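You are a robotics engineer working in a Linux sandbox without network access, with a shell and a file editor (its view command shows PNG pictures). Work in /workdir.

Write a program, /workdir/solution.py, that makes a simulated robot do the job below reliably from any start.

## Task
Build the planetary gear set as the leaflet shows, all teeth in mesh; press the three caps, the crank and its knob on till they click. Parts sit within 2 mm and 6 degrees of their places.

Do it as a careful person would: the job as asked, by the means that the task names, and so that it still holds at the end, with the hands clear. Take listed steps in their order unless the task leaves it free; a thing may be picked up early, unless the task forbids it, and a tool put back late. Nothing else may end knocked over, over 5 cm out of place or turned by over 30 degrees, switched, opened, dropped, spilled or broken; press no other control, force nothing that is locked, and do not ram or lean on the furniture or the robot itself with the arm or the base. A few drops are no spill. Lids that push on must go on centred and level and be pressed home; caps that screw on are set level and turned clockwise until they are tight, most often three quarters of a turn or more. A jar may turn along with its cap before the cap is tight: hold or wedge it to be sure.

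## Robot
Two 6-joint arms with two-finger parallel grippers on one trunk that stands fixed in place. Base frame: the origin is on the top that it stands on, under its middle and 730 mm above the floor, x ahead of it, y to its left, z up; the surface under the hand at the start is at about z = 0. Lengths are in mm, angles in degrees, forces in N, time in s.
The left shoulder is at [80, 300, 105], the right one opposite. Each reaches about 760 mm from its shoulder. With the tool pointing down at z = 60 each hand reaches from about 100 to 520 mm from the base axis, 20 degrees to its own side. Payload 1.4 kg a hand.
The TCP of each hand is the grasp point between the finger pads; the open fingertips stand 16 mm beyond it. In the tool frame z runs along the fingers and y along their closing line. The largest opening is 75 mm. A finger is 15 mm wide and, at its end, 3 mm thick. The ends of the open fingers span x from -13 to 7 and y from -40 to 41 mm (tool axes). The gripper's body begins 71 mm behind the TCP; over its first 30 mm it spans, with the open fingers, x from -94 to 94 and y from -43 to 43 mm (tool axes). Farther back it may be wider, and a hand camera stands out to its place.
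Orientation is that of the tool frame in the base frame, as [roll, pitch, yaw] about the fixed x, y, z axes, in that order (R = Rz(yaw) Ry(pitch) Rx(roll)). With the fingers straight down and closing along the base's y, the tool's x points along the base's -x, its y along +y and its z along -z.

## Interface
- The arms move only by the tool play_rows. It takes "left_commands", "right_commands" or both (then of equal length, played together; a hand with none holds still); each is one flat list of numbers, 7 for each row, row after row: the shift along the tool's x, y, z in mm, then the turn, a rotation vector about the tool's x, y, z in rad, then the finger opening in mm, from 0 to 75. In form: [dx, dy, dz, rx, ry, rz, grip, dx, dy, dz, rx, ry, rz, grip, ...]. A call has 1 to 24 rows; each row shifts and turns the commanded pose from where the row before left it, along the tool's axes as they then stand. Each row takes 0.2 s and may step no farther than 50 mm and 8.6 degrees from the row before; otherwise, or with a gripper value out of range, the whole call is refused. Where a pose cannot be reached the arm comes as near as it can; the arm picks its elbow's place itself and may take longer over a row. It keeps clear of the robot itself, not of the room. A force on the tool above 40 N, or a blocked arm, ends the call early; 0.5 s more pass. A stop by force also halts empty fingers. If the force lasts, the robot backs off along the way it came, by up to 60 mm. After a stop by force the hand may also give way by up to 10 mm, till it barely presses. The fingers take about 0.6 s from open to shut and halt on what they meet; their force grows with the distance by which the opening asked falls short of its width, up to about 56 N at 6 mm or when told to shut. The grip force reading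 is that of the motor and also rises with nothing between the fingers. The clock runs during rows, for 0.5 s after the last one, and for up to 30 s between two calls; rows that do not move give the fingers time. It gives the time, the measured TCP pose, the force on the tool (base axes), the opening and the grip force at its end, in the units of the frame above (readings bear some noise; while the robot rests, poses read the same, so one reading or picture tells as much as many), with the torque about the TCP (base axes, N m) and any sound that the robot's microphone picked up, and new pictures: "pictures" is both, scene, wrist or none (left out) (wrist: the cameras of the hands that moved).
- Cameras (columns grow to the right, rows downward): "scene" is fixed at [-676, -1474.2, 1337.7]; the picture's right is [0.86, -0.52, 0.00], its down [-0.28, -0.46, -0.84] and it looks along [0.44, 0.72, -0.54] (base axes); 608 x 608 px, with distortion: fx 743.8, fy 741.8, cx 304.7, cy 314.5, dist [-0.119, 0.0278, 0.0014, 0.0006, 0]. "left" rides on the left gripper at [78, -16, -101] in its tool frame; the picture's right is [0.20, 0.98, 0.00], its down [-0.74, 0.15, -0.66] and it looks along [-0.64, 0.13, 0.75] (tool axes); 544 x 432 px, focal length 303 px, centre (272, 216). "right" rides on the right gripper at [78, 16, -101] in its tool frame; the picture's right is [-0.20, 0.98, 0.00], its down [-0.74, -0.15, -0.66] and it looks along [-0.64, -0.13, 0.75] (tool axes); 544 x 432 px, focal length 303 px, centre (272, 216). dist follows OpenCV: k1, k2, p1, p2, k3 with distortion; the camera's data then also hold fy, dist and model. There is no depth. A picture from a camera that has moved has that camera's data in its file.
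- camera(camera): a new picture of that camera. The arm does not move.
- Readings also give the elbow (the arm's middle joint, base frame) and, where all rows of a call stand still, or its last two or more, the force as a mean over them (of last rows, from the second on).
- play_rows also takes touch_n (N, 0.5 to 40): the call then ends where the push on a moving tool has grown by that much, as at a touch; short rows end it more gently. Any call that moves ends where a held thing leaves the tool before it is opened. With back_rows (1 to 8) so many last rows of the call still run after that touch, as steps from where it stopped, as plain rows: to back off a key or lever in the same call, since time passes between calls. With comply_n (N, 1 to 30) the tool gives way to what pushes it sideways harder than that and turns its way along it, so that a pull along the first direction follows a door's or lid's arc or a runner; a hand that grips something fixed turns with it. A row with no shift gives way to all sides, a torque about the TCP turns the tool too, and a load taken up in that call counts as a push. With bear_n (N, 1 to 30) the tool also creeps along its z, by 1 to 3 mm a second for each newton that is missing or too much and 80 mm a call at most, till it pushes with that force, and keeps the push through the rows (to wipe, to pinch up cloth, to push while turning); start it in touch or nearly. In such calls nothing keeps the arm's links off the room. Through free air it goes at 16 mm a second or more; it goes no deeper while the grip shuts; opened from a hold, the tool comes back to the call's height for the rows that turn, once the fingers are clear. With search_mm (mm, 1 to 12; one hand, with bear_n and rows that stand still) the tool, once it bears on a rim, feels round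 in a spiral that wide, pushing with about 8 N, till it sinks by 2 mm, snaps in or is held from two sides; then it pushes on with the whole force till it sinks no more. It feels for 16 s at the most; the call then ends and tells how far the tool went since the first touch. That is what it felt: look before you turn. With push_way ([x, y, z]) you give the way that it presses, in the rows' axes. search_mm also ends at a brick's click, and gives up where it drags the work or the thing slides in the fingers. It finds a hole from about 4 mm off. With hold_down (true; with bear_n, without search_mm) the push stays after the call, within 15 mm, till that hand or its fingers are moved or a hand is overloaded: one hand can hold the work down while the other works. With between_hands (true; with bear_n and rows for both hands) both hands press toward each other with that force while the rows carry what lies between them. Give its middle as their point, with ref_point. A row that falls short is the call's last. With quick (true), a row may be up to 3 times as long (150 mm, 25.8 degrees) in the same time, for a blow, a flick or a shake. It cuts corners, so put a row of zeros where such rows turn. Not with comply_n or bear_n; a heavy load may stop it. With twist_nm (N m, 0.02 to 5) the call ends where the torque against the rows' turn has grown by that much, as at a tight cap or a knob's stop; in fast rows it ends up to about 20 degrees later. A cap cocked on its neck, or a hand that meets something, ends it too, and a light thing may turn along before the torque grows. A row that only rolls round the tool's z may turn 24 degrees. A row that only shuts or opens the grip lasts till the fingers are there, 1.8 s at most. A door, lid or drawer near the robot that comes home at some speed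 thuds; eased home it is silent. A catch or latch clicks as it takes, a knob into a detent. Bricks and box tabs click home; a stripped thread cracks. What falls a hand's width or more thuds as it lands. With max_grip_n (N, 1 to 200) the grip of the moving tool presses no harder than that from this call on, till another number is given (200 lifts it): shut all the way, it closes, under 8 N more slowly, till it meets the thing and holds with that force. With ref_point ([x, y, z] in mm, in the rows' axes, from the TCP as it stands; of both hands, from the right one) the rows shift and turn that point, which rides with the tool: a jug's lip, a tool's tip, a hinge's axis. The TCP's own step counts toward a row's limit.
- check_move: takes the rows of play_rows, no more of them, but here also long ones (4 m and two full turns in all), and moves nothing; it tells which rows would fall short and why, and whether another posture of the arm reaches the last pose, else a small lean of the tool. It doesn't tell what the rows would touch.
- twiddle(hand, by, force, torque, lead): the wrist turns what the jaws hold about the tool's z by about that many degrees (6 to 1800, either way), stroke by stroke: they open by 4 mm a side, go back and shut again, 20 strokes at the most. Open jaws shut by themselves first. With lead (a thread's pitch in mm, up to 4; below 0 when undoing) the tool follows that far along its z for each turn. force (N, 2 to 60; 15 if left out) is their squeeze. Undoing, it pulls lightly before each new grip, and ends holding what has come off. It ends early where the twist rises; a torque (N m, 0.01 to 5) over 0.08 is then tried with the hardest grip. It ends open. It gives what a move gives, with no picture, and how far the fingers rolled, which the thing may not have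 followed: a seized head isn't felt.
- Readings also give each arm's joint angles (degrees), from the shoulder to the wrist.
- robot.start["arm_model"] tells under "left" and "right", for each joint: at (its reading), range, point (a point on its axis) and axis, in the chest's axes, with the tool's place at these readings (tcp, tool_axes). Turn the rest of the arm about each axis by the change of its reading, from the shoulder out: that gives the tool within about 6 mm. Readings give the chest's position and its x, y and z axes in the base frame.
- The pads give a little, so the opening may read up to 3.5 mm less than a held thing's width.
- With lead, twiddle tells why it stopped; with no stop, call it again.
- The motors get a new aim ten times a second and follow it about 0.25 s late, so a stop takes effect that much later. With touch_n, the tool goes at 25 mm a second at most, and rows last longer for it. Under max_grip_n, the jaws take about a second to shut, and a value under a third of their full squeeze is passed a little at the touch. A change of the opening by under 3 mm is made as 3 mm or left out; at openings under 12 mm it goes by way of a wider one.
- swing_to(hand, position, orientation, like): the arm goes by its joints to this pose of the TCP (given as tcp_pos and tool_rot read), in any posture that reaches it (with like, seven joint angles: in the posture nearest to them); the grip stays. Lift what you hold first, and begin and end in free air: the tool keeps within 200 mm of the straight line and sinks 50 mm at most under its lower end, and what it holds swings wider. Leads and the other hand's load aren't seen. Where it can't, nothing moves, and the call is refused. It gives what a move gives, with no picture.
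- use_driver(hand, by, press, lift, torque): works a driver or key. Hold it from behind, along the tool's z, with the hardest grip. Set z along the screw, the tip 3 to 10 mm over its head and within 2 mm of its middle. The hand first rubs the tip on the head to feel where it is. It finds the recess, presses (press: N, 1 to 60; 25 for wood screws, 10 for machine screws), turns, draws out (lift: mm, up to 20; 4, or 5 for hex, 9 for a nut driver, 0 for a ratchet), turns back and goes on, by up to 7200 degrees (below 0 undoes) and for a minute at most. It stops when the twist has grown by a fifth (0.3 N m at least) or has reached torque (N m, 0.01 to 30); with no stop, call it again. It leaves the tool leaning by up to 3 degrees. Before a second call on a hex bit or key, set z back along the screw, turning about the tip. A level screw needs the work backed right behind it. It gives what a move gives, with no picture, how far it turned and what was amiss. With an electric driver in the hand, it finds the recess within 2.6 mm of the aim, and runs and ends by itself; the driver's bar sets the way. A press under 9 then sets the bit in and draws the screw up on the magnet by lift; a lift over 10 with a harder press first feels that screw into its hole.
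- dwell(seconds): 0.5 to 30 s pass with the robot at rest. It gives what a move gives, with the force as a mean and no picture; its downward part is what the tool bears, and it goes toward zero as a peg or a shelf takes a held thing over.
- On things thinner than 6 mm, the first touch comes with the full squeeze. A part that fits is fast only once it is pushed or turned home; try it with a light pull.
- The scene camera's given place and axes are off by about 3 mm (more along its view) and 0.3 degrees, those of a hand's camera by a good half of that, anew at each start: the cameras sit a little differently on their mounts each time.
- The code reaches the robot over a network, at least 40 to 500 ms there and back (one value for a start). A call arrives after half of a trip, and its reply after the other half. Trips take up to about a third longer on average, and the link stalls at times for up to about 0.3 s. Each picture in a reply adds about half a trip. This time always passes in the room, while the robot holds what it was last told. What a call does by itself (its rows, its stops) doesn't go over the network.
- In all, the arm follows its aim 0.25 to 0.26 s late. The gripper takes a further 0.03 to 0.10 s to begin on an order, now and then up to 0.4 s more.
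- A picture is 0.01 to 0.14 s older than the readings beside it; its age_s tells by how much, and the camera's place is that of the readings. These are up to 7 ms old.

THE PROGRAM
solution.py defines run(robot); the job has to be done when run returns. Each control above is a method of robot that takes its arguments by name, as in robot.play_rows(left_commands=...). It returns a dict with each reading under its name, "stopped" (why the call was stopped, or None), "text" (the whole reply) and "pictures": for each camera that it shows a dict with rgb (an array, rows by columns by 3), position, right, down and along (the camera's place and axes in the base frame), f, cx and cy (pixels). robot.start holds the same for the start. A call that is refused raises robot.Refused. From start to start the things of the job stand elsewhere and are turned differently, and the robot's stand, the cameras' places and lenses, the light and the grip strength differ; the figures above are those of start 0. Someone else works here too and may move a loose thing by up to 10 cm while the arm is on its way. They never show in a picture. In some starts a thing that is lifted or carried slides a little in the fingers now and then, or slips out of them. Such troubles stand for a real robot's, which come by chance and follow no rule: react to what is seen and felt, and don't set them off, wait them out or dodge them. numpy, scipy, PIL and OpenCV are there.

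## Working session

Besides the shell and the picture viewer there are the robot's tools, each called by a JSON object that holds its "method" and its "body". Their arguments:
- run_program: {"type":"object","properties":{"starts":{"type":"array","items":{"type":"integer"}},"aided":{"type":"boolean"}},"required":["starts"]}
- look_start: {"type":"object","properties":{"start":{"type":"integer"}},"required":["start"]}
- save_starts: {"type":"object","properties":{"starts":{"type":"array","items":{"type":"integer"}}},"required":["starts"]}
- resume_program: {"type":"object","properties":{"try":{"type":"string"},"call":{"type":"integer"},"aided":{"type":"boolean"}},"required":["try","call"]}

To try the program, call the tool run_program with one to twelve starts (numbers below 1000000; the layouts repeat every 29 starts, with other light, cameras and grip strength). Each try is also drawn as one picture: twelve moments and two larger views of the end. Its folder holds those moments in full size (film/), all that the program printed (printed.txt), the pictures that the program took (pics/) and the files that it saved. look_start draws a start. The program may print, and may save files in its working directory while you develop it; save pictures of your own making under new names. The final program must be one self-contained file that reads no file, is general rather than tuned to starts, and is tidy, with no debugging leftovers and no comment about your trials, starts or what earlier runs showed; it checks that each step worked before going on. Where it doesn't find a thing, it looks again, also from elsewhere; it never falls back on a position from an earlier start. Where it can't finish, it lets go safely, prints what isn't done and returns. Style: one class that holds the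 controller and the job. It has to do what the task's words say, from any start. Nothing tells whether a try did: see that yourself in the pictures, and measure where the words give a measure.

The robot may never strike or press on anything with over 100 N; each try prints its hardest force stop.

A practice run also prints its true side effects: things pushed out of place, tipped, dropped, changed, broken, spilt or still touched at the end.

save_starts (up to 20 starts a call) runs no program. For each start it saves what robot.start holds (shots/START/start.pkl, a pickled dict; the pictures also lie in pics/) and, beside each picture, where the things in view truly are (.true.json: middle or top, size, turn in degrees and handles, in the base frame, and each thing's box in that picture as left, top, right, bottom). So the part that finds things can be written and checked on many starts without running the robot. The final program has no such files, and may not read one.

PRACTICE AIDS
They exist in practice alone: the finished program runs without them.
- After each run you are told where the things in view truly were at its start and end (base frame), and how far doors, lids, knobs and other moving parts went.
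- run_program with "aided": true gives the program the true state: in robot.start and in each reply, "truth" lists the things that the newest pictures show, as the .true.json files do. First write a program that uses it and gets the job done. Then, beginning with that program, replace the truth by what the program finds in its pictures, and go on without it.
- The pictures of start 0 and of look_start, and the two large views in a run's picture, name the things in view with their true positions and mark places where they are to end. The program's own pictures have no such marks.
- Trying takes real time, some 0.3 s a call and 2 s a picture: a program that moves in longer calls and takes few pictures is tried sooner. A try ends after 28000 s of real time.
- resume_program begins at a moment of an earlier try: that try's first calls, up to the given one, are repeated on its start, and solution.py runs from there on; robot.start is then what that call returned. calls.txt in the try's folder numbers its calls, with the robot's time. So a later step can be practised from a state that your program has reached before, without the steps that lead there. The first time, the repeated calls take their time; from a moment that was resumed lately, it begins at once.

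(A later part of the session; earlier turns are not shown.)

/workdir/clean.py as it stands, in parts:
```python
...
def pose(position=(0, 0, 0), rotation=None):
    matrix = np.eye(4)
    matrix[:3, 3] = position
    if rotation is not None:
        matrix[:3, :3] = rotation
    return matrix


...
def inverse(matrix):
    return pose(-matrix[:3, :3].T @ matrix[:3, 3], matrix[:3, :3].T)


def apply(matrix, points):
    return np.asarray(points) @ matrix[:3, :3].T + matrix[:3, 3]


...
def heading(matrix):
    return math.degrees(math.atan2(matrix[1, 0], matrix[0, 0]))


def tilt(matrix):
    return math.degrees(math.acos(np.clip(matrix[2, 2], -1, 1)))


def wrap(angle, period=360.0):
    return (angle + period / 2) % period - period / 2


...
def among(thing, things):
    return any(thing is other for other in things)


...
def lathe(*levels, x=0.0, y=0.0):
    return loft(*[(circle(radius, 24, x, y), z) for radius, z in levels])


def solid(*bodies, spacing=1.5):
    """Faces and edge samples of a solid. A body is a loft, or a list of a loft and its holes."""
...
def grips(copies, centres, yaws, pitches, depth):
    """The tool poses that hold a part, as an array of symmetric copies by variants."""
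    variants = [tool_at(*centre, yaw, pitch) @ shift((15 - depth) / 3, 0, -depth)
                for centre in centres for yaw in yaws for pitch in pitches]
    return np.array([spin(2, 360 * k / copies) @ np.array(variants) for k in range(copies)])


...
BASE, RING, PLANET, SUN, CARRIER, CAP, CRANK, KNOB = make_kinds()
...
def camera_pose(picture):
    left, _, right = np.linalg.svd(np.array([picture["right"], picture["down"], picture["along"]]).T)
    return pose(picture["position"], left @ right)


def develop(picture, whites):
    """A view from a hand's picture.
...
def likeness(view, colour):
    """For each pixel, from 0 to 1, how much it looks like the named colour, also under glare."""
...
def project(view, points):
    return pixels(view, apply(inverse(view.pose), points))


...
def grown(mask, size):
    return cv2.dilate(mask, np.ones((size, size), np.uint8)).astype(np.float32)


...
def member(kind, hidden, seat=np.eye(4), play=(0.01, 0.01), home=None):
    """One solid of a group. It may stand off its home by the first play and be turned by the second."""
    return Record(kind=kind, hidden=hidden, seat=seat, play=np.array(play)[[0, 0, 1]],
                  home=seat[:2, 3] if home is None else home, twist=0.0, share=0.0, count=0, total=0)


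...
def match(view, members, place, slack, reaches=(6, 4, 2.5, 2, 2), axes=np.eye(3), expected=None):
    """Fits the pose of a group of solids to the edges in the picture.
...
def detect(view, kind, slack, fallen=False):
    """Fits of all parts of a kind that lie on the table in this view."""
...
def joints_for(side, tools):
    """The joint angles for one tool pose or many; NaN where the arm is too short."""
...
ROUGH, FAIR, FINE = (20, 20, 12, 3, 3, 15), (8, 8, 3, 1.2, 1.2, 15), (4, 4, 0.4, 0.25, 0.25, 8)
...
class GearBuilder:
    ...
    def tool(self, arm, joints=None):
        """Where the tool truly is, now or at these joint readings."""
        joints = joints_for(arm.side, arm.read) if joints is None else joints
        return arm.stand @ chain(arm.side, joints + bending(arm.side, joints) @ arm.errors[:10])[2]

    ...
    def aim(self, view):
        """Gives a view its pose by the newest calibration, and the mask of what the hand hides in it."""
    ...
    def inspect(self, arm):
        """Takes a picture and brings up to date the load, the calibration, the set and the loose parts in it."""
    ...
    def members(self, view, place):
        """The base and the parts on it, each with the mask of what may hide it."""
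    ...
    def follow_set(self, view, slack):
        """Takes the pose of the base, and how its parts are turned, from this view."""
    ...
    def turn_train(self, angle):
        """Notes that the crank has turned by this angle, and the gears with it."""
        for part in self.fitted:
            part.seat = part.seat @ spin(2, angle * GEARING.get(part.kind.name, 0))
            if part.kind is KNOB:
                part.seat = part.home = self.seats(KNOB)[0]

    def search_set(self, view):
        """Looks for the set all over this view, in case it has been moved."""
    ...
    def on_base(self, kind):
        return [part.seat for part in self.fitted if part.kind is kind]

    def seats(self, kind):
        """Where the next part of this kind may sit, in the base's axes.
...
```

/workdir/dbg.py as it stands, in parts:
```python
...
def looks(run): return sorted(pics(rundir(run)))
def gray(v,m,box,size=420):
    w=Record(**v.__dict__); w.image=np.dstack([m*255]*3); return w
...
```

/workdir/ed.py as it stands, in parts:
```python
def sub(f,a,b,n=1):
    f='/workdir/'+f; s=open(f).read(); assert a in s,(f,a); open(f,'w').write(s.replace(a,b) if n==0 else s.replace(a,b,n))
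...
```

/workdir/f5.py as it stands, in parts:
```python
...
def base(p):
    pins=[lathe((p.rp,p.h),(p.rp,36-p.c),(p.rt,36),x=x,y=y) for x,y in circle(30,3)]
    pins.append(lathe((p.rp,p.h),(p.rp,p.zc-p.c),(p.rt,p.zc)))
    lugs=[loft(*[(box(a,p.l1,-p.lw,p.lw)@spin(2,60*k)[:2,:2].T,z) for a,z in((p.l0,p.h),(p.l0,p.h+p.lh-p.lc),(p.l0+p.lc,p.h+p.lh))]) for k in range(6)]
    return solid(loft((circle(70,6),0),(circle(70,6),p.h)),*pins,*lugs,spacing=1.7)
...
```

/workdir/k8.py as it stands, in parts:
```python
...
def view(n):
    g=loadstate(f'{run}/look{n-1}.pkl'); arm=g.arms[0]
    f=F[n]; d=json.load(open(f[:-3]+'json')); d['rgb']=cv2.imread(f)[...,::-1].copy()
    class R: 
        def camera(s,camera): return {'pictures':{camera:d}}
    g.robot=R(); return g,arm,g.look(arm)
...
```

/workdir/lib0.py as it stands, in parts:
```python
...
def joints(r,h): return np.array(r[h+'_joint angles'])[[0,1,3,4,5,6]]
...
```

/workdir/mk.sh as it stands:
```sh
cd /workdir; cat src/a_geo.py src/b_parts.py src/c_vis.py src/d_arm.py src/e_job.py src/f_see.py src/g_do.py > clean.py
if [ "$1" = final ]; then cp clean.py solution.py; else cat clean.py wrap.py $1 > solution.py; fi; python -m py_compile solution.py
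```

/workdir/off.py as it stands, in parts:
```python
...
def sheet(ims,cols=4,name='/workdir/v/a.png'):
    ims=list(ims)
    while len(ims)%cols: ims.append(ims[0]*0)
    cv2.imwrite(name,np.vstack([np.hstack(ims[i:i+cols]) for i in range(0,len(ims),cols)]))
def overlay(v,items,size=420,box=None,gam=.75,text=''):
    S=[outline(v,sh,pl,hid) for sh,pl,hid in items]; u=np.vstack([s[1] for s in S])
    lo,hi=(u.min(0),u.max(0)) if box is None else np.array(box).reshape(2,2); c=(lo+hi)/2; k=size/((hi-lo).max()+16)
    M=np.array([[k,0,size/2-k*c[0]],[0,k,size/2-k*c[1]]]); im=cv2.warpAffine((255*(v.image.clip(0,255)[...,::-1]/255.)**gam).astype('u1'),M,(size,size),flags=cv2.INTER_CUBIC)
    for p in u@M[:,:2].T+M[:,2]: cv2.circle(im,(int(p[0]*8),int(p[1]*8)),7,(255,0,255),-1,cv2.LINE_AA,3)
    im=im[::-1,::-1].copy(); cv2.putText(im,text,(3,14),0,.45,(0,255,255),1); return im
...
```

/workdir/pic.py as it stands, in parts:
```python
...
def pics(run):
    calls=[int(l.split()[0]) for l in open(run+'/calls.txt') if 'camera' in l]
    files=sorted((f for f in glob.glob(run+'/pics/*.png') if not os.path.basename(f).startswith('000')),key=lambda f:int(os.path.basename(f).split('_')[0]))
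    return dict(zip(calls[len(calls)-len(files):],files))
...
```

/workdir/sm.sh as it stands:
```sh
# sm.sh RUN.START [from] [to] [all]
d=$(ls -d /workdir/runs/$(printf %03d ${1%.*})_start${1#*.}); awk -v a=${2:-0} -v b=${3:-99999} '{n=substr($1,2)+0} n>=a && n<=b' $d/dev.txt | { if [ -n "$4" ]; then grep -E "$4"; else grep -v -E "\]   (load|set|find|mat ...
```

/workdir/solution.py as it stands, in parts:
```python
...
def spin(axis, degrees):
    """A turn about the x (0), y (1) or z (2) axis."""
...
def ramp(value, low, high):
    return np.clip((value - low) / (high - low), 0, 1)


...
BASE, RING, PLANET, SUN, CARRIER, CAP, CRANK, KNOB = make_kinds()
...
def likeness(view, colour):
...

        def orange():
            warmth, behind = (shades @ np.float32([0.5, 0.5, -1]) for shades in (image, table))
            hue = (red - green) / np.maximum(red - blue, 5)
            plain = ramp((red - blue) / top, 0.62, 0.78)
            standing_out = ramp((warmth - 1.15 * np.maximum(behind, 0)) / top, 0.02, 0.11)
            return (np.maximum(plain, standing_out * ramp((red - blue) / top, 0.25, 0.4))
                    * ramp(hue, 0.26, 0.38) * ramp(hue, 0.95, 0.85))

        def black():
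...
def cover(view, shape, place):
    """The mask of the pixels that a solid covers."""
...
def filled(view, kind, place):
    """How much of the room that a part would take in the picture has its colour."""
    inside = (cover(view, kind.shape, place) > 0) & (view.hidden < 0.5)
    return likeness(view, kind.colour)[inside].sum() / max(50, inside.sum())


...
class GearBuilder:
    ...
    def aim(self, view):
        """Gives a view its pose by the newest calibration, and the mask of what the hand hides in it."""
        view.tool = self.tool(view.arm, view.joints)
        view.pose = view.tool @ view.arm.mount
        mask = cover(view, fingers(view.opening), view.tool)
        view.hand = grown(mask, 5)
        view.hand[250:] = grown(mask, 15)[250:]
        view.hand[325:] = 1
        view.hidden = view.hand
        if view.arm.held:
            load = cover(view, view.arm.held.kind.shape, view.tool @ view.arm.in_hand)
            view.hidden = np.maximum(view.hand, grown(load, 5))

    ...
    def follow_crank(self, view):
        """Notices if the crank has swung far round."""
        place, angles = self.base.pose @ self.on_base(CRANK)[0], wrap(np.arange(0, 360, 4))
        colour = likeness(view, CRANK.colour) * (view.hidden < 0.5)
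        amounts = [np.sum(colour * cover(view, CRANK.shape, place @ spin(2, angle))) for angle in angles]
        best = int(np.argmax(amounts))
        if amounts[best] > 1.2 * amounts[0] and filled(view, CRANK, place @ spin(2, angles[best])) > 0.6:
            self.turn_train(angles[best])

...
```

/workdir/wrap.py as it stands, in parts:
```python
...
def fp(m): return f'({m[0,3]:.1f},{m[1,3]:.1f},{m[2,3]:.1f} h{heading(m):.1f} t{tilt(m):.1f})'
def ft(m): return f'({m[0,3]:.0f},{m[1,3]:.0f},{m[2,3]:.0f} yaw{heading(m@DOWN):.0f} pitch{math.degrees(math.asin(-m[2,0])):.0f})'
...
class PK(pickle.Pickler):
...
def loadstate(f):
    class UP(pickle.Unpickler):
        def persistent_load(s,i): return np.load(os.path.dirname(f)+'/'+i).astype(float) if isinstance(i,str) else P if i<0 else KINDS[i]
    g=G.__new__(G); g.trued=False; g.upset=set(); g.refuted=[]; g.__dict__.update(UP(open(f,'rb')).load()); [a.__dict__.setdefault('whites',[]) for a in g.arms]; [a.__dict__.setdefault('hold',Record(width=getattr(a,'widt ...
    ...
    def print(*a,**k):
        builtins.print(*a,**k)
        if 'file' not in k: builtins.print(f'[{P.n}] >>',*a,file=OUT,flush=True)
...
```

```bash
cd /workdir && cat > k15.py <<'E'
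from dbg import *
import copy
def load(run,name):
    f=f'runs/{run}/pics/{name}'; d=json.load(open(f+'.json')); d['rgb']=cv2.imread(f+'.png')[...,::-1].copy(); return d
ims=[]
for s,n0,names in ((139,603,['655_right','665_right','678_right','773_right','779_right']),(133,607,['771_left','873_left','878_left','882_left','896_left'])):
    st=max(int(re.findall(r'\d+',f)[-1]) for f in glob.glob(f'runs/050_start{s}/state*.pkl') if int(re.findall(r'\d+',f)[-1])<=n0)
    g=loadstate(f'runs/050_start{s}/state{st}.pkl'); OUT=open('/dev/null','w'); P=Record(n=0,t=0)
    g.loose=[]
    for name in names:
        arm=g.arms['right' in name]; pic=load(f'049_start{s}',name)
        p0=json.load(open(f'runs/049_start{s}/pics/000_{arm.name}.json')) if os.path.exists(f'runs/049_start{s}/pics/000_{arm.name}.json') else None
        log=pickle.load(open(f'runs/050_start{s}/log.pkl','rb'))
        r0=pose(log[0][arm.name+'_tcp_pos'],Rotation.from_euler('xyz',log[0][arm.name+'_tool_rot'],degrees=True).as_matrix())
        nominal=inverse(r0)@camera_pose(p0)
        v=develop(pic,arm.whites); read=camera_pose(pic)@inverse(nominal)
        v.arm,v.joints,v.opening=arm,joints_for(arm.side,read),13.5; arm.held=None; g.aim(v)
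        kn=detect(v,KNOB,FAIR)
        green=grown((likeness(v,'green')>0.5).astype('u1'),5); v.hidden=np.maximum(v.hidden,green)
        fit=g.follow_set(v,FAIR) or (g.search_set(v) and g.follow_set(v,FAIR)); fit=g.follow_set(v,FINE)
        seat=g.base.pose@g.seats(KNOB)[0]
        print(s,name,ft(v.tool),v.joints.round(0),'base',fp(g.base.pose),'crank',round(heading(g.on_base(CRANK)[0]),1),fit and [f'{o.share:.2f}/{o.count}' for o in fit.group[-1:]],'seat',seat[:3,3].round(1))
        best=None
        for gi in KNOB.grips[0]:
            pl=v.tool@inverse(gi)
            if tilt(pl)<8:
                f=match(v,[member(KNOB,v.hand)],pl,(1,1,1,2,2,2))
                if f and (best is None or tilt(f.pose)<tilt(best.pose)): best=f
        print('    knob',(best.pose-seat)[:3,3].round(1),round(tilt(best.pose),1),best.share,best.count)
        items=[(KNOB.shape,best.pose,v.hand)]+[(m.kind.shape,g.base.pose@m.seat,m.hidden) for m in g.members(v,g.base.pose)]
        c=project(v,apply(v.tool,[0,0,14]))+[0,20]; ims.append(overlay(v,items,312,np.r_[c-40,c+40],.75,name))
sheet(ims,5)
E
python k15.py
```

```text
Traceback (most recent call last):
  File "/workdir/k15.py", line 20, in <module>
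    fit=g.follow_set(v,FAIR) or (g.search_set(v) and g.follow_set(v,FAIR)); fit=g.follow_set(v,FINE)
                                                                                ~~~~~~~~~~~~^^^^^^^^
  File "<string>", line 2052, in g
  File "<string>", line 2066, in <lambda>
  File "<string>", line 2044, in say
AttributeError: 'NoneType' object has no attribute 'n'
```

View /workdir/v/a.png

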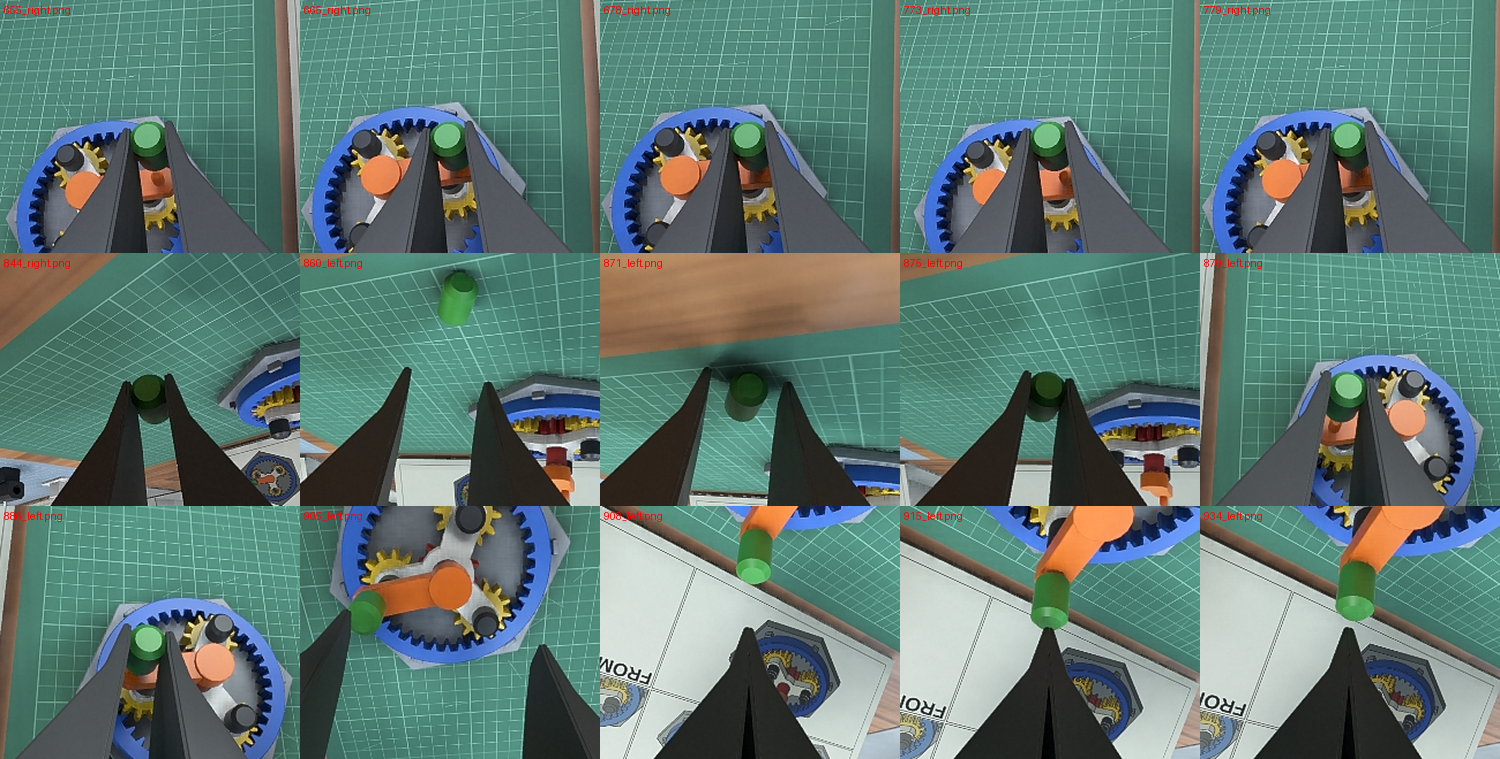

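```bash
cd /workdir && sed -i "s/^from dbg import \*/from dbg import *\nimport dbg; dbg.say=lambda *a:None/" k15.py && python k15.py
```

```text
139 655_right (469,36,95 yaw-79 pitch-59) [ 22.  46.  75.  40.  32. 110.] base (427.9,34.6,-0.2 h127.5 t0.1) crank -117.6 ['0.84/36'] seat [465.1  41.1  50.8]
    knob [ 2.1  3.8 23.3] 2.0 0.5555555555555556 10
139 665_right (467,31,83 yaw-80 pitch-60) [ 21.  46.  78.  37.  31. 110.] base (427.1,35.3,-0.3 h127.8 t0.1) crank -113.7 ['0.84/38'] seat [463.7  44.6  50.7]
    knob [ 1.3 -4.  11.6] 0.9 0.5555555555555556 10
139 678_right (466,35,82 yaw-76 pitch-59) [ 21.  50.  70.  46.  31. 104.] base (426.1,36.1,-0.3 h127.9 t0.0) crank -113.7 ['0.84/38'] seat [462.6  45.5  50.7]
    knob [ 0.7 -1.1 11. ] 1.1 0.5555555555555556 10
139 773_right (464,37,94 yaw-76 pitch-60) [ 22.  49.  70.  47.  31. 105.] base (426.7,35.5,-0.1 h127.7 t0.2) crank -116.3 ['0.70/26'] seat [463.4  43.   51.1]
    knob [-1.8  3.  22.4] 1.1 0.5555555555555556 10
139 779_right (466,35,83 yaw-76 pitch-60) [ 21.  50.  71.  45.  31. 104.] base (427.3,34.9,-0.2 h127.6 t0.2) crank -113.4 ['0.80/35'] seat [463.6  44.4  51. ]
    knob [-0.3  0.2 11.7] 1.0 0.5555555555555556 10
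133 771_left (420,8,82 yaw-146 pitch-60) [ 60.  48.  72.  64. 146. -84.] base (433.3,50.4,-0.6 h8.9 t0.3) crank -114.1 ['0.95/74'] seat [423.7  14.5  50.6]
    knob [ 4.  -0.2 11.5] 0.7 0.9047619047619048 19
133 873_left (421,8,96 yaw-146 pitch-60) [ 59.  49.  69.  68. 147. -83.] base (432.7,49.8,-0.3 h8.9 t0.4) crank -113.5 ['0.84/65'] seat [423.6  13.6  51. ]
    knob [ 5.3  0.4 24.4] 0.6 1.0 20
133 878_left (419,8,81 yaw-145 pitch-59) [ 59.  50.  69.  67. 145. -82.] base (432.6,49.6,-0.0 h8.8 t0.3) crank -112.4 ['0.90/64'] seat [424.2  13.2  51.2]
    knob [ 3.   0.2 10.1] 0.7 1.0 20
133 882_left (417,8,82 yaw-149 pitch-59) [ 60.  44.  79.  56. 146. -90.] base (433.1,49.0,-0.1 h8.8 t0.4) crank -112.9 ['0.94/65'] seat [424.4  12.9  51.1]
    knob [ 1.   0.5 10.4] 0.7 1.0 21
133 896_left (420,6,81 yaw-144 pitch-60) [ 60.  50.  69.  67. 146. -81.] base (433.3,51.0,-0.3 h9.0 t0.3) crank -112.6 ['0.99/76'] seat [425.   14.7  50.9]
    knob [ 3.2 -2.6 10.1] 0.4 1.0 21
```

View /workdir/v/a.png

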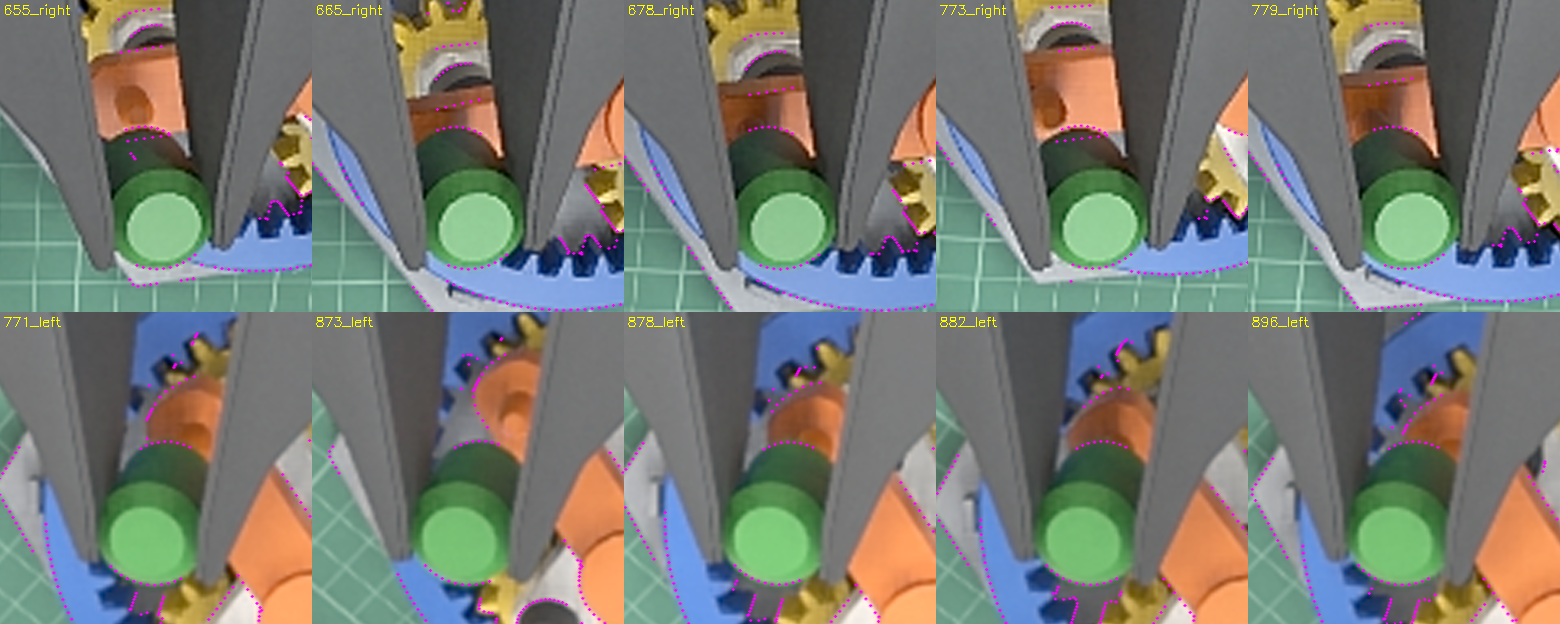

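```bash
cd /workdir && python - <<'E'
s=open('k15.py').read()
s=s.replace("        items=[(KNOB.shape,best.pose,v.hand)]+[(m.kind.shape,g.base.pose@m.seat,m.hidden) for m in g.members(v,g.base.pose)]\n","        cr=g.base.pose@g.on_base(CRANK)[0]; items=[(CRANK.shape,cr,v.hand*0),(solid(lathe((2.9,9),(2.9,16.3),(1.9,18),x=38),spacing=.7),cr,v.hand*0)]\n")
s=s.replace("c=project(v,apply(v.tool,[0,0,14]))+[0,20]; ims.append(overlay(v,items,312,np.r_[c-40,c+40],.75,name))","c=project(v,apply(cr,[20,0,9])); ims.append(overlay(v,items,390,np.r_[c-62,c+62],.75,name)); w=gray(v,likeness(v,'orange'),0); ims2.append(overlay(w,items,390,np.r_[c-62,c+62],1,name))")
s=s.replace("ims=[]","ims=[];ims2=[]").replace("sheet(ims,5)","sheet(ims[:4]+ims2[:4]+ims[4:]+ims2[4:],4)").replace("'665_right',","").replace("'878_left',","")
open('k16.py','w').write(s)
E
python k16.py >/dev/null
```

```text
(no output)
```

View /workdir/v/a.png

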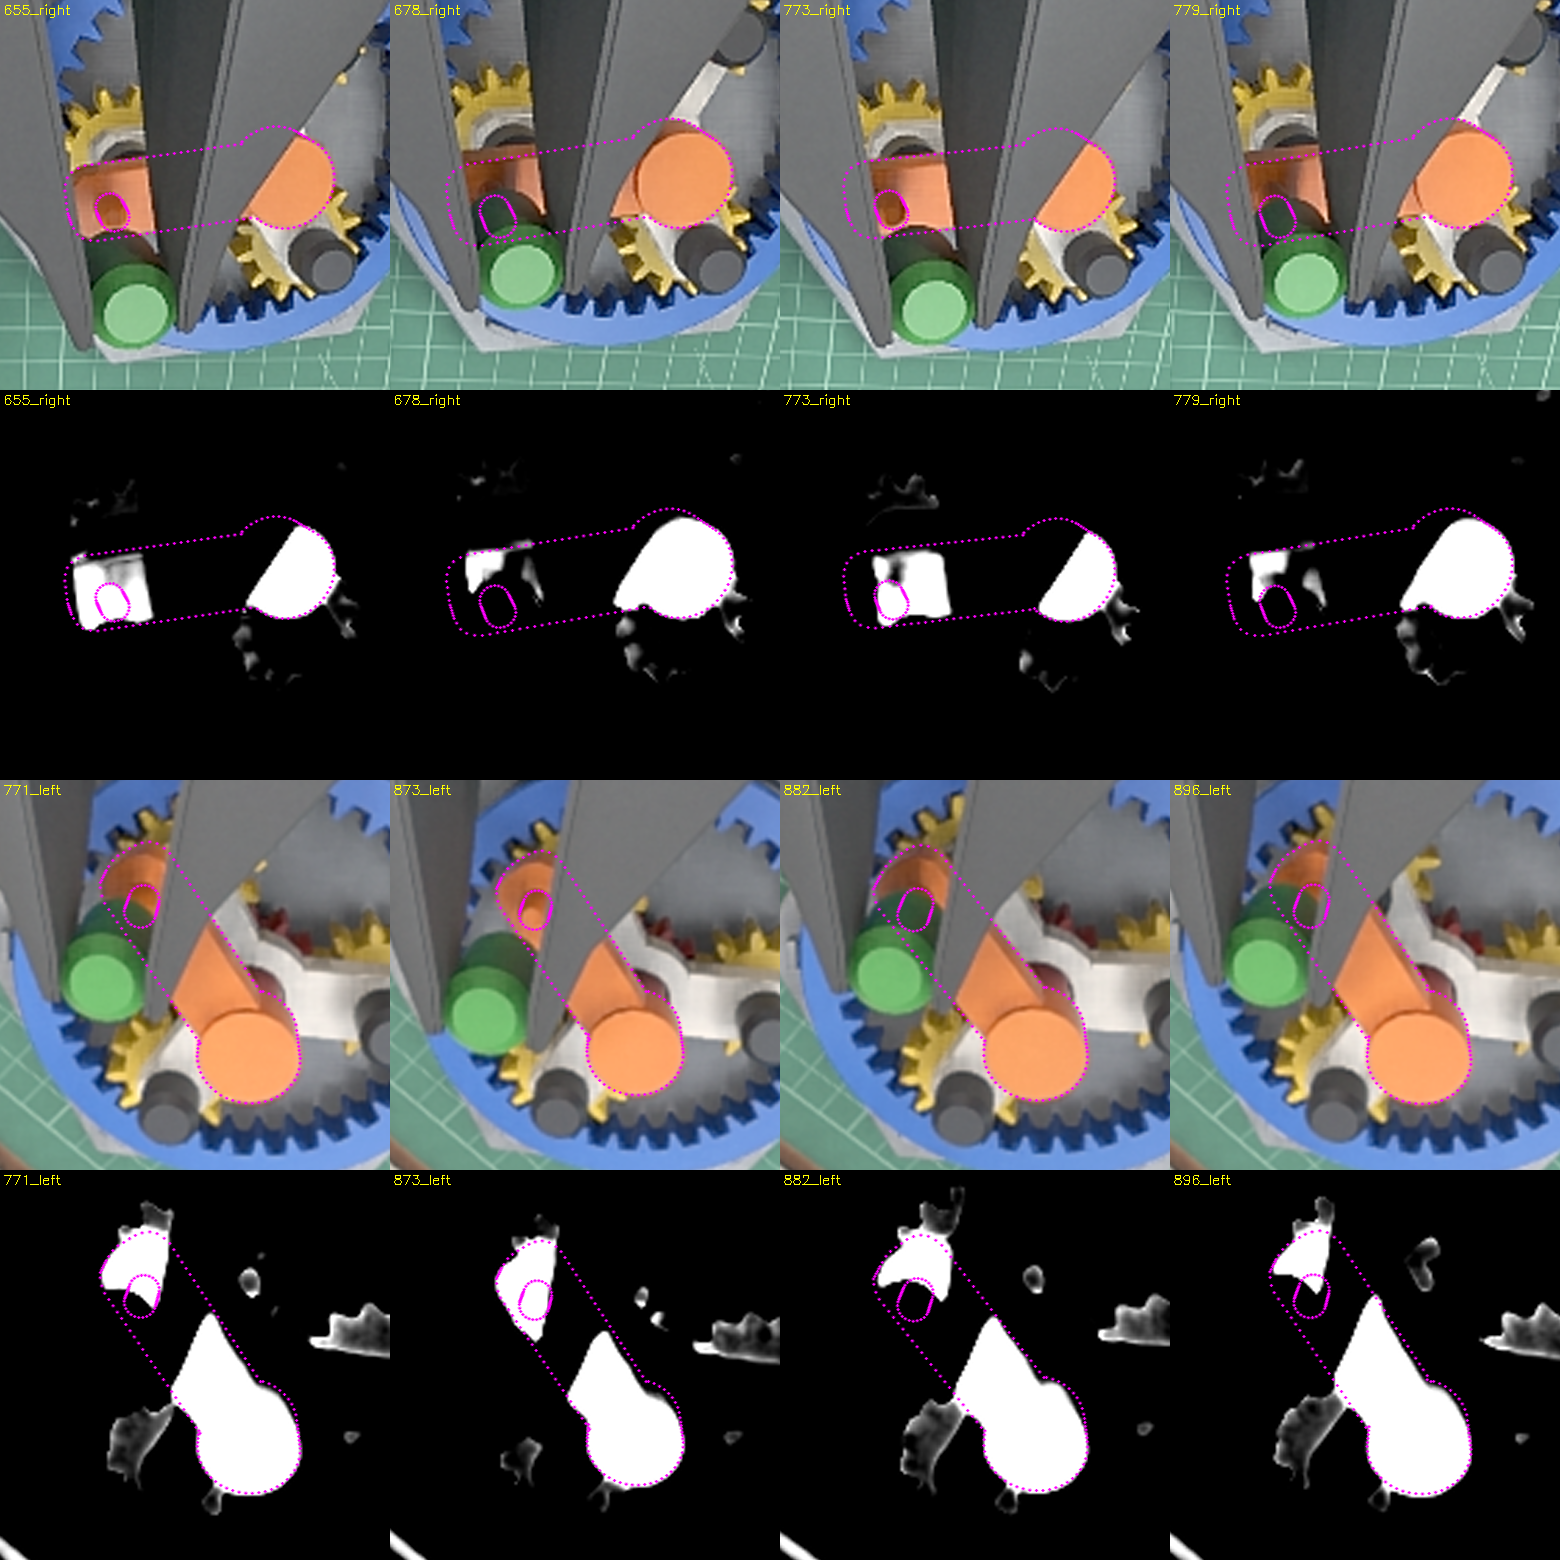

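```bash
cd /workdir && cat > k17.py <<'E'
from dbg import *
import dbg; dbg.say=lambda *a:None
def load(run,name):
    f=f'runs/{run}/pics/{name}'; d=json.load(open(f+'.json')); d['rgb']=cv2.imread(f+'.png')[...,::-1].copy(); return d
def prep(s,n,side):
    st=max(k for k in (int(re.findall(r'\d+',f)[-1]) for f in glob.glob(f'runs/050_start{s}/look*.pkl')) if k<=n)
    g=loadstate(f'runs/050_start{s}/look{st}.pkl'); log=pickle.load(open(f'runs/050_start{s}/log.pkl','rb'))
    held=next(a for a in g.arms if a.held); arm=g.arms[side=='right']
    if arm is not held: arm.held,arm.in_hand,arm.gripped,arm.hold=held.held,held.gripped,held.gripped,held.hold; held.held=None
    r0=pose(log[0][arm.name+'_tcp_pos'],Rotation.from_euler('xyz',log[0][arm.name+'_tool_rot'],degrees=True).as_matrix())
    nominal=inverse(r0)@camera_pose(json.load(open(f'runs/049_start{s}/pics/000_{arm.name}.json')))
    def feed(name):
        pic=load(f'049_start{s}',f'{name}_{side}')
        def look(arm):
            v=develop(pic,arm.whites); arm.read=camera_pose(pic)@inverse(nominal)
            v.arm,v.joints,v.opening=arm,joints_for(arm.side,arm.read),13.5; g.aim(v); return v
        g.look=look
    return g,arm,feed
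if __name__=='__main__':
  ims=[]
  for s,n,side,names in ((133,633,'left',[755,767,771,873,878,882,896]),(139,655,'right',[655,665,678,773,779])):
    for d in (0,-5,5):
      g,arm,feed=prep(s,n,side); g.turn_train(d); out=[]
      for name in names:
        feed(name); v=g.inspect(arm); seat=g.base.pose@g.seats(KNOB)[0]
        out.append(f"{name}:{heading(g.on_base(CRANK)[0]):.1f}{'' if among(g.base,v.seen) else '?'} {(v.tool@arm.in_hand-seat)[:2,3].round(1)}")
      print(s,d,' '.join(out))
E
python k17.py
```

```text
133 0 755:-106.6 [-3.   3.3] 767:-108.9 [ 1.  -1.5] 771:-107.8 [-0.4  0.8] 873:-113.4 [5.  0.2] 878:-112.3 [2.3 0.2] 882:-108.8 [-2.3  1. ] 896:-108.6 [-0.1 -2.1]
133 -5 755:-106.9 [-2.7  3.3] 767:-109.0 [ 1.1 -1.5] 771:-107.9 [-0.4  0.9] 873:-113.4 [5.  0.2] 878:-112.3 [2.3 0.1] 882:-108.5 [-2.5  1. ] 896:-108.8 [ 0.1 -2.1]
133 5 755:-107.1 [-2.7  3.3] 767:-109.0 [ 1.  -1.5] 771:-107.8 [-0.4  0.8] 873:-113.4 [5.  0.1] 878:-112.3 [2.3 0.1] 882:-108.9 [-2.2  1. ] 896:-108.7 [ 0.  -2.1]
139 0 655:-117.5 [2.2 3.8] 665:-113.7 [ 1.2 -4. ] 678:-113.7 [ 0.5 -1. ] 773:-112.8 [-1.4  0.8] 779:-113.3 [-0.4  0.2]
139 -5 655:-117.5 [2.1 3.8] 665:-113.7 [ 1.2 -4. ] 678:-113.7 [ 0.6 -1.1] 773:-112.2 [-1.3  0.4] 779:-113.4 [-0.4  0.2]
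139 5 655:-117.4 [2.1 3.8] 665:-113.7 [ 1.2 -4. ] 678:-113.7 [ 0.6 -1.1] 773:-112.2 [-1.3  0.4] 779:-113.3 [-0.4  0.2]
```

```bash
cd /workdir && cat > k18.py <<'E'
from k17 import *
ims=[];ims2=[]
g,arm,feed=prep(133,633,'left')
for name in [755,767,771,873,878,882,896]:
    feed(name); v=g.inspect(arm); cr=g.base.pose@g.on_base(CRANK)[0]
    if name in (755,771,878,882):
        items=[(CRANK.shape,cr,v.hidden)]; c=project(v,apply(cr,[20,0,9]))
        ims.append(overlay(v,items,390,np.r_[c-55,c+55],.75,str(name))); w=gray(v,likeness(v,'orange')*(1-.7*v.hidden)+.2*v.hidden,0); ims2.append(overlay(w,items,390,np.r_[c-55,c+55],1,str(name)))
sheet(ims+ims2,4)
E
python k18.py
```

```text
(no output)
```

View /workdir/v/a.png

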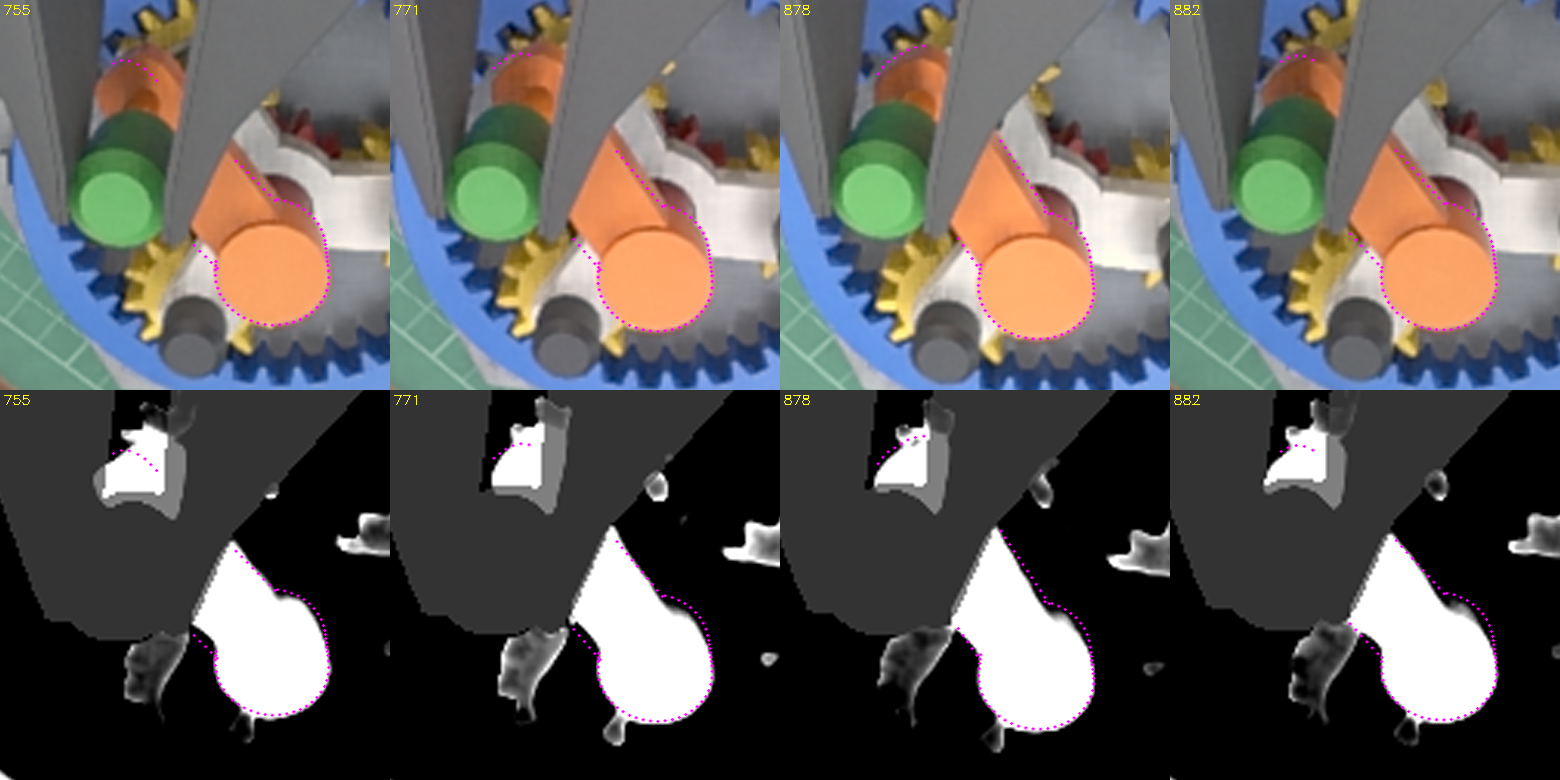

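```bash
cd /workdir && cat > k19.py <<'E'
"collect views of the set with the crank on and no knob -> ck.pkl (view + state)"
from k17 import *
out=[]
for d in sorted(glob.glob('runs/04[3467]_*')+glob.glob('runs/050_*')):
    run=d.split('/')[1]; run=f'{int(run[:3])}.{run.split("start")[1]}'
    L=open(d+'/dev.txt').read().split('\n')
    a=[int(re.match(r'\[(\d+)',l)[1]) for l in L if 'SEAT crank' in l and 'knob' not in l]
    if not a: continue
    a=a[-1]; b=[int(re.match(r'\[(\d+)',l)[1]) for l in L if 'lowered' in l and int(re.match(r'\[(\d+)',l)[1])>a][0]
    ns=[]
    for n in looks(run):
        if a-1<=n<=b:
            g,arm=at(run,n)
            if math.dist(g.tool(arm)[:2,3],g.base.pose[:2,3])<90: ns.append(n)
    out.append((run,ns))
pickle.dump(out,open('ck.pkl','wb')); print(len(out),sum(len(n) for _,n in out))
E
python k19.py
cat > k20.py <<'E'
from k17 import *
from multiprocessing import Pool
def job(a):
    run,ns=a; res=[]
    if isinstance(run,int):
        g,arm,feed=prep(*ns[0]); dbg.OUT=open('/dev/null','w')
        for name in ns[1]:
            feed(name); v=g.inspect(arm); res.append(heading(g.on_base(CRANK)[0]))
        return res
    last=None
    for n in ns:
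        g,arm=at(run,n); dbg.OUT=open('/dev/null','w')
        if last is not None: g.fitted[9].seat=last
        g.inspect(arm); last=g.fitted[9].seat; res.append(heading(last))
    return res
if __name__=='__main__':
    jobs=pickle.load(open('ck.pkl','rb'))+[(133,((133,633,'left'),[755,767,771,873,878,882,896])),(139,((139,655,'right'),[655,665,678,773,779]))]
    R=Pool(3).map(job,jobs,1); sp=[]
    for (run,ns),r in zip(jobs,R):
        r=np.array(r); r=r[0]+wrap(r-r[0]); sp.append(np.ptp(r))
        if np.ptp(r)>float(sys.argv[1]): print(run,ns if not isinstance(run,int) else '',r.round(1))
    print(np.sort(sp).round(1),np.mean(sp).round(2))
E
nproc; time python k20.py 1.5
```

```text
35 124
2
43.97 [529, 587, 593, 598, 605] [121.5 126.4 121.1 121.  120.9]
44.100 [586, 611, 616] [-121.3 -119.8 -119.4]
44.102 [525, 580, 585, 597] [-1.1 14.  14.  14. ]
44.103 [548, 570, 575, 579] [-0.4  1.1 -0.8  0.1]
44.107 [523, 588, 593, 603] [ 0.3  3.4  0.9 -0.4]
46.108 [593, 614, 619, 631] [121.5 125.6 121.9 122.6]
46.111 [545, 569, 575, 581, 590] [-2.7 -3.8 -7.  -7.4 -7.3]
46.113 [635, 667, 675, 686] [-115.6 -109.4 -114.8 -115.2]
46.114 [601, 671, 677] [2.  2.9 4.6]
133  [-106.6 -108.9 -107.8 -113.4 -112.3 -108.8 -108.6]
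139  [-117.5 -113.7 -113.7 -112.8 -113.3]
[ 0.1  0.2  0.3  0.3  0.3  0.4  0.4  0.5  0.5  0.6  0.6  0.7  0.7  0.7  0.7  0.7  0.7  0.8  0.9  0.9  0.9  1.   1.1  1.1  1.1  1.4  1.8  1.9  2.6  3.7  4.1  4.7  4.7  5.6  6.2  6.8 15.1] 2.02
real	1m12.298s
user	2m21.614s
sys	0m1.467s
```

```bash
cd /workdir && cat ed.py && cp -r src src_049 && python - <<'E'
exec(open('ed.py').read())
sub(C,'''        def orange():
            warmth, behind = (shades @ np.float32([0.5, 0.5, -1]) for shades in (image, table))
            hue = (red - green) / np.maximum(red - blue, 5)
            plain = ramp((red - blue) / top, 0.62, 0.78)
            standing_out = ramp((warmth - 1.15 * np.maximum(behind, 0)) / top, 0.02, 0.11)
            return (np.maximum(plain, standing_out * ramp((red - blue) / top, 0.25, 0.4))
                    * ramp(hue, 0.26, 0.38) * ramp(hue, 0.95, 0.85))
''','''        def orange():
            warmth, behind = (shades @ np.float32([0.5, 0.5, -1]) for shades in (image, table))
            hue = (red - green) / np.maximum(red - blue, 5)
            plain = ramp((red - blue) / top, 0.62, 0.78)
            standing_out = ramp((warmth - 1.15 * np.maximum(behind, 0) * (view.plate == 0)) / top, 0.02, 0.11)
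            return (np.maximum(plain, standing_out * ramp((red - blue) / top, 0.25, 0.4))
                    * ramp(hue, 0.26, 0.38) * ramp(hue, 0.95, 0.85))
''')
sub(E,'''        view.hidden = view.hand
''','''        view.hidden = view.hand
        view.plate = cover(view, BASE.shape, self.base.pose) if self.fitted else 0
''')
E
sh mk.sh final; cp final_049.py solution.py; time python k20.py 1.5
```

```text
def sub(f,a,b,n=1):
    f='/workdir/'+f; s=open(f).read(); assert a in s,(f,a); open(f,'w').write(s.replace(a,b) if n==0 else s.replace(a,b,n))
def between(f,a,b,new):
    f='/workdir/'+f; s=open(f).read(); i=s.index(a); j=s.index(b,i) if b else len(s); open(f,'w').write(s[:i]+new+s[j:])
A,B,C,D,E,F,G=['src/'+n+'.py' for n in('a_geo','b_parts','c_vis','d_arm','e_job','f_see','g_do')]
44.100 [586, 611, 616] [-121.3 -119.5 -119.7]
44.102 [525, 580, 585, 597] [-1.1 14.5 14.5 14.5]
44.107 [523, 588, 593, 603] [0.3 3.2 0.8 0.5]
46.114 [601, 671, 677] [2.  3.2 4.6]
47.116 [509, 531, 538] [1.4 2.4 0.6]
50.139 [603, 656, 661] [-110.1 -108.1 -110.1]
133  [-113.9 -114.2 -114.5 -113.3 -112.6 -112.8 -113.1]
[ 0.2  0.3  0.3  0.4  0.4  0.5  0.5  0.5  0.5  0.5  0.5  0.6  0.6  0.6  0.6  0.7  0.7  0.7  0.8  0.8  0.8  0.9  0.9  0.9  0.9  1.   1.   1.   1.1  1.3  1.7  1.8  1.9  2.   2.6  2.9 15.6] 1.32
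real	1m17.591s
user	2m32.325s
sys	0m1.310s
```

```bash
cd /workdir && cat > k21.py <<'E'
from k17 import *
ims=[];ims2=[]
for a in sys.argv[1:]:
    if '.' in a: run=a; continue
    g,arm=at(run,int(a)); dbg.OUT=open('/dev/null','w'); v=g.inspect(arm); cr=g.base.pose@g.on_base(CRANK)[0]
    items=[(CRANK.shape,cr,v.hidden)]; c=project(v,apply(cr,[20,0,9]))
    ims.append(overlay(v,items,300,np.r_[c-55,c+55],.75,f'{run} {a} {heading(g.on_base(CRANK)[0]):.1f}')); w=gray(v,likeness(v,'orange')*(1-.7*v.hidden)+.2*v.hidden,0); ims2.append(overlay(w,items,300,np.r_[c-55,c+55],1,''))
sheet(ims+ims2,len(ims))
E
python k21.py 44.102 525 580 44.107 588 46.114 601 677; sh sm.sh 44.102 500 600 | grep -v find | head -20
```

```text
[514 694]   lined (0.0,0.0,42.0 h-1.5) (453,137,69 yaw-70 pitch0) [ 0.13  0.07 10.12  0.01  0.04 -0.05]
[517 698]   lowered 1.9 [ 0.32 -0.23  1.91  0.01  0.04 -0.05]
[519 701]       [] 11 z 58.6 F [-0.8, -0.9, 19.5] o 18.9  heard: snap
[521 704]   press 20 F [-0.79, 0.73, 19.43] peak [-0.6 -1.2 -5.1] after [-0.6 -0.4 -1.   0.  -0.1  0.2] SNAP
[525 707] SEAT crank 0.6 True
[525 707] PLAN crank knob (340.4,89.2,7.5 h22.5 t90.0) left (345,77,18 yaw-67 pitch-0)  rest (288.7,5.0,7.5 h-60.0 t90.0)
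[555 749] PLAN crank knob (288.6,3.6,7.5 h-62.0 t90.0) left (270,-6,16 yaw28 pitch30) 
[598 813]   lined (37.8,-0.6,51.0 h-61.0) (427,161,84 yaw-134 pitch-60) [-0.06  0.33 11.08  0.03  0.04  0.1 ]
```

View /workdir/v/a.png

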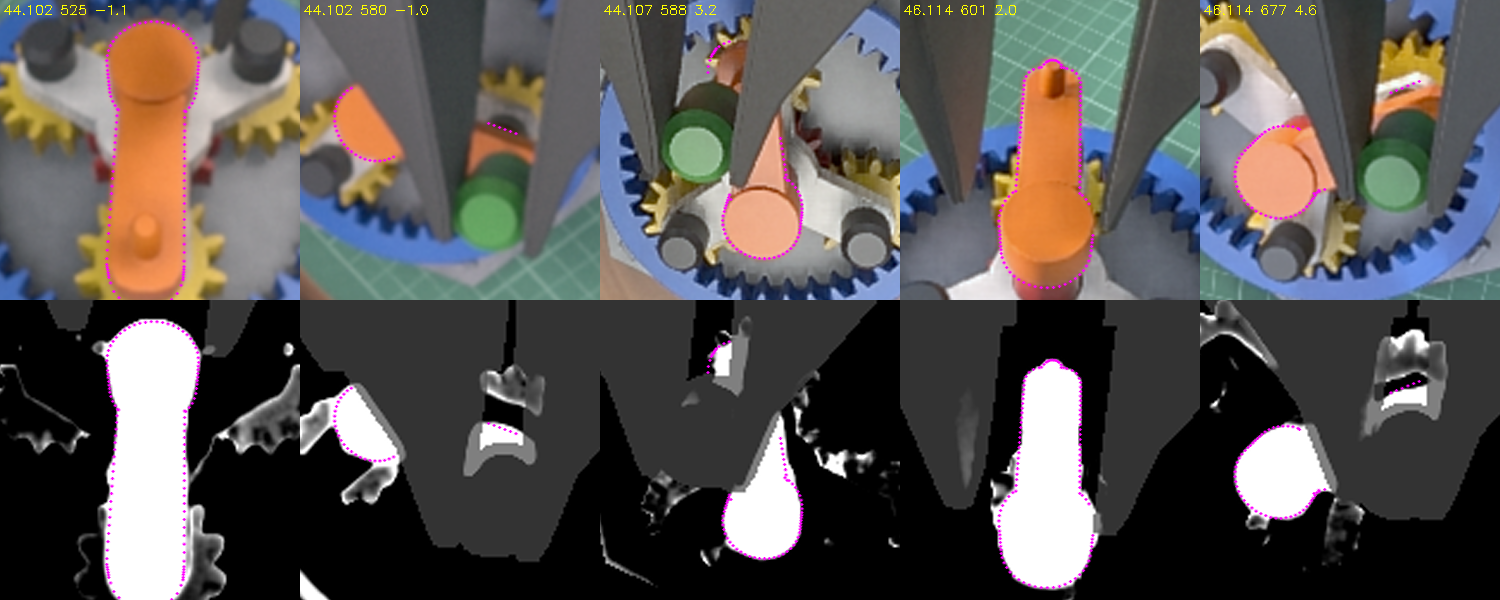

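```bash
cd /workdir && python - <<'E'
exec(open('ed.py').read())
sub(F,'''        best = int(np.argmax(amounts))
        if amounts[best] > 1.2 * amounts[0] and filled(view, CRANK, place @ spin(2, angles[best])) > 0.6:
''','''        best, whole = int(np.argmax(amounts)), cover(view, CRANK.shape, place).sum()
        if amounts[best] - amounts[0] > whole / 6 and filled(view, CRANK, place @ spin(2, angles[best])) > 0.6:
''')
E
sh mk.sh final; cp final_049.py solution.py; python k20.py 1.5; python - <<'E'
import sys; sys.path.insert(0,'/workdir')
from pic import pics
P=pics('/workdir/runs/049_start134'); ks=sorted(P)
print([(k,P[k].split('/')[-1][:-4]) for a,k in zip(ks,ks[1:]) if k>480 and k<760])
E
```

```text
44.100 [586, 611, 616] [-121.3 -119.5 -119.7]
44.102 [525, 580, 585, 597] [-1.1 14.5 14.5 14.5]
44.107 [523, 588, 593, 603] [0.3 3.2 0.8 0.5]
46.114 [601, 671, 677] [2.  3.2 4.6]
47.116 [509, 531, 538] [1.4 2.4 0.6]
50.139 [603, 656, 661] [-110.1 -108.1 -110.1]
133  [-113.9 -114.2 -114.5 -113.3 -112.6 -112.8 -113.1]
[ 0.2  0.3  0.3  0.4  0.4  0.5  0.5  0.5  0.5  0.5  0.5  0.6  0.6  0.6  0.6  0.7  0.7  0.7  0.8  0.8  0.8  0.9  0.9  0.9  0.9  1.   1.   1.   1.1  1.3  1.7  1.8  1.9  2.   2.6  2.9 15.6] 1.32
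[(481, '525_right'), (487, '531_right'), (506, '551_right'), (509, '554_right'), (519, '564_right'), (525, '570_right'), (541, '587_right'), (545, '591_right'), (559, '606_right'), (564, '611_right'), (567, '614_right'), (572, '619_right'), (575, '622_right'), (579, '626_right'), (672, '721_right'), (676, '725_right'), (694, '744_right'), (698, '748_right'), (706, '756_right'), (712, '762_right'), (717, '768_right'), (721, '772_right'), (734, '785_right'), (739, '790_right'), (745, '796_right')]
```

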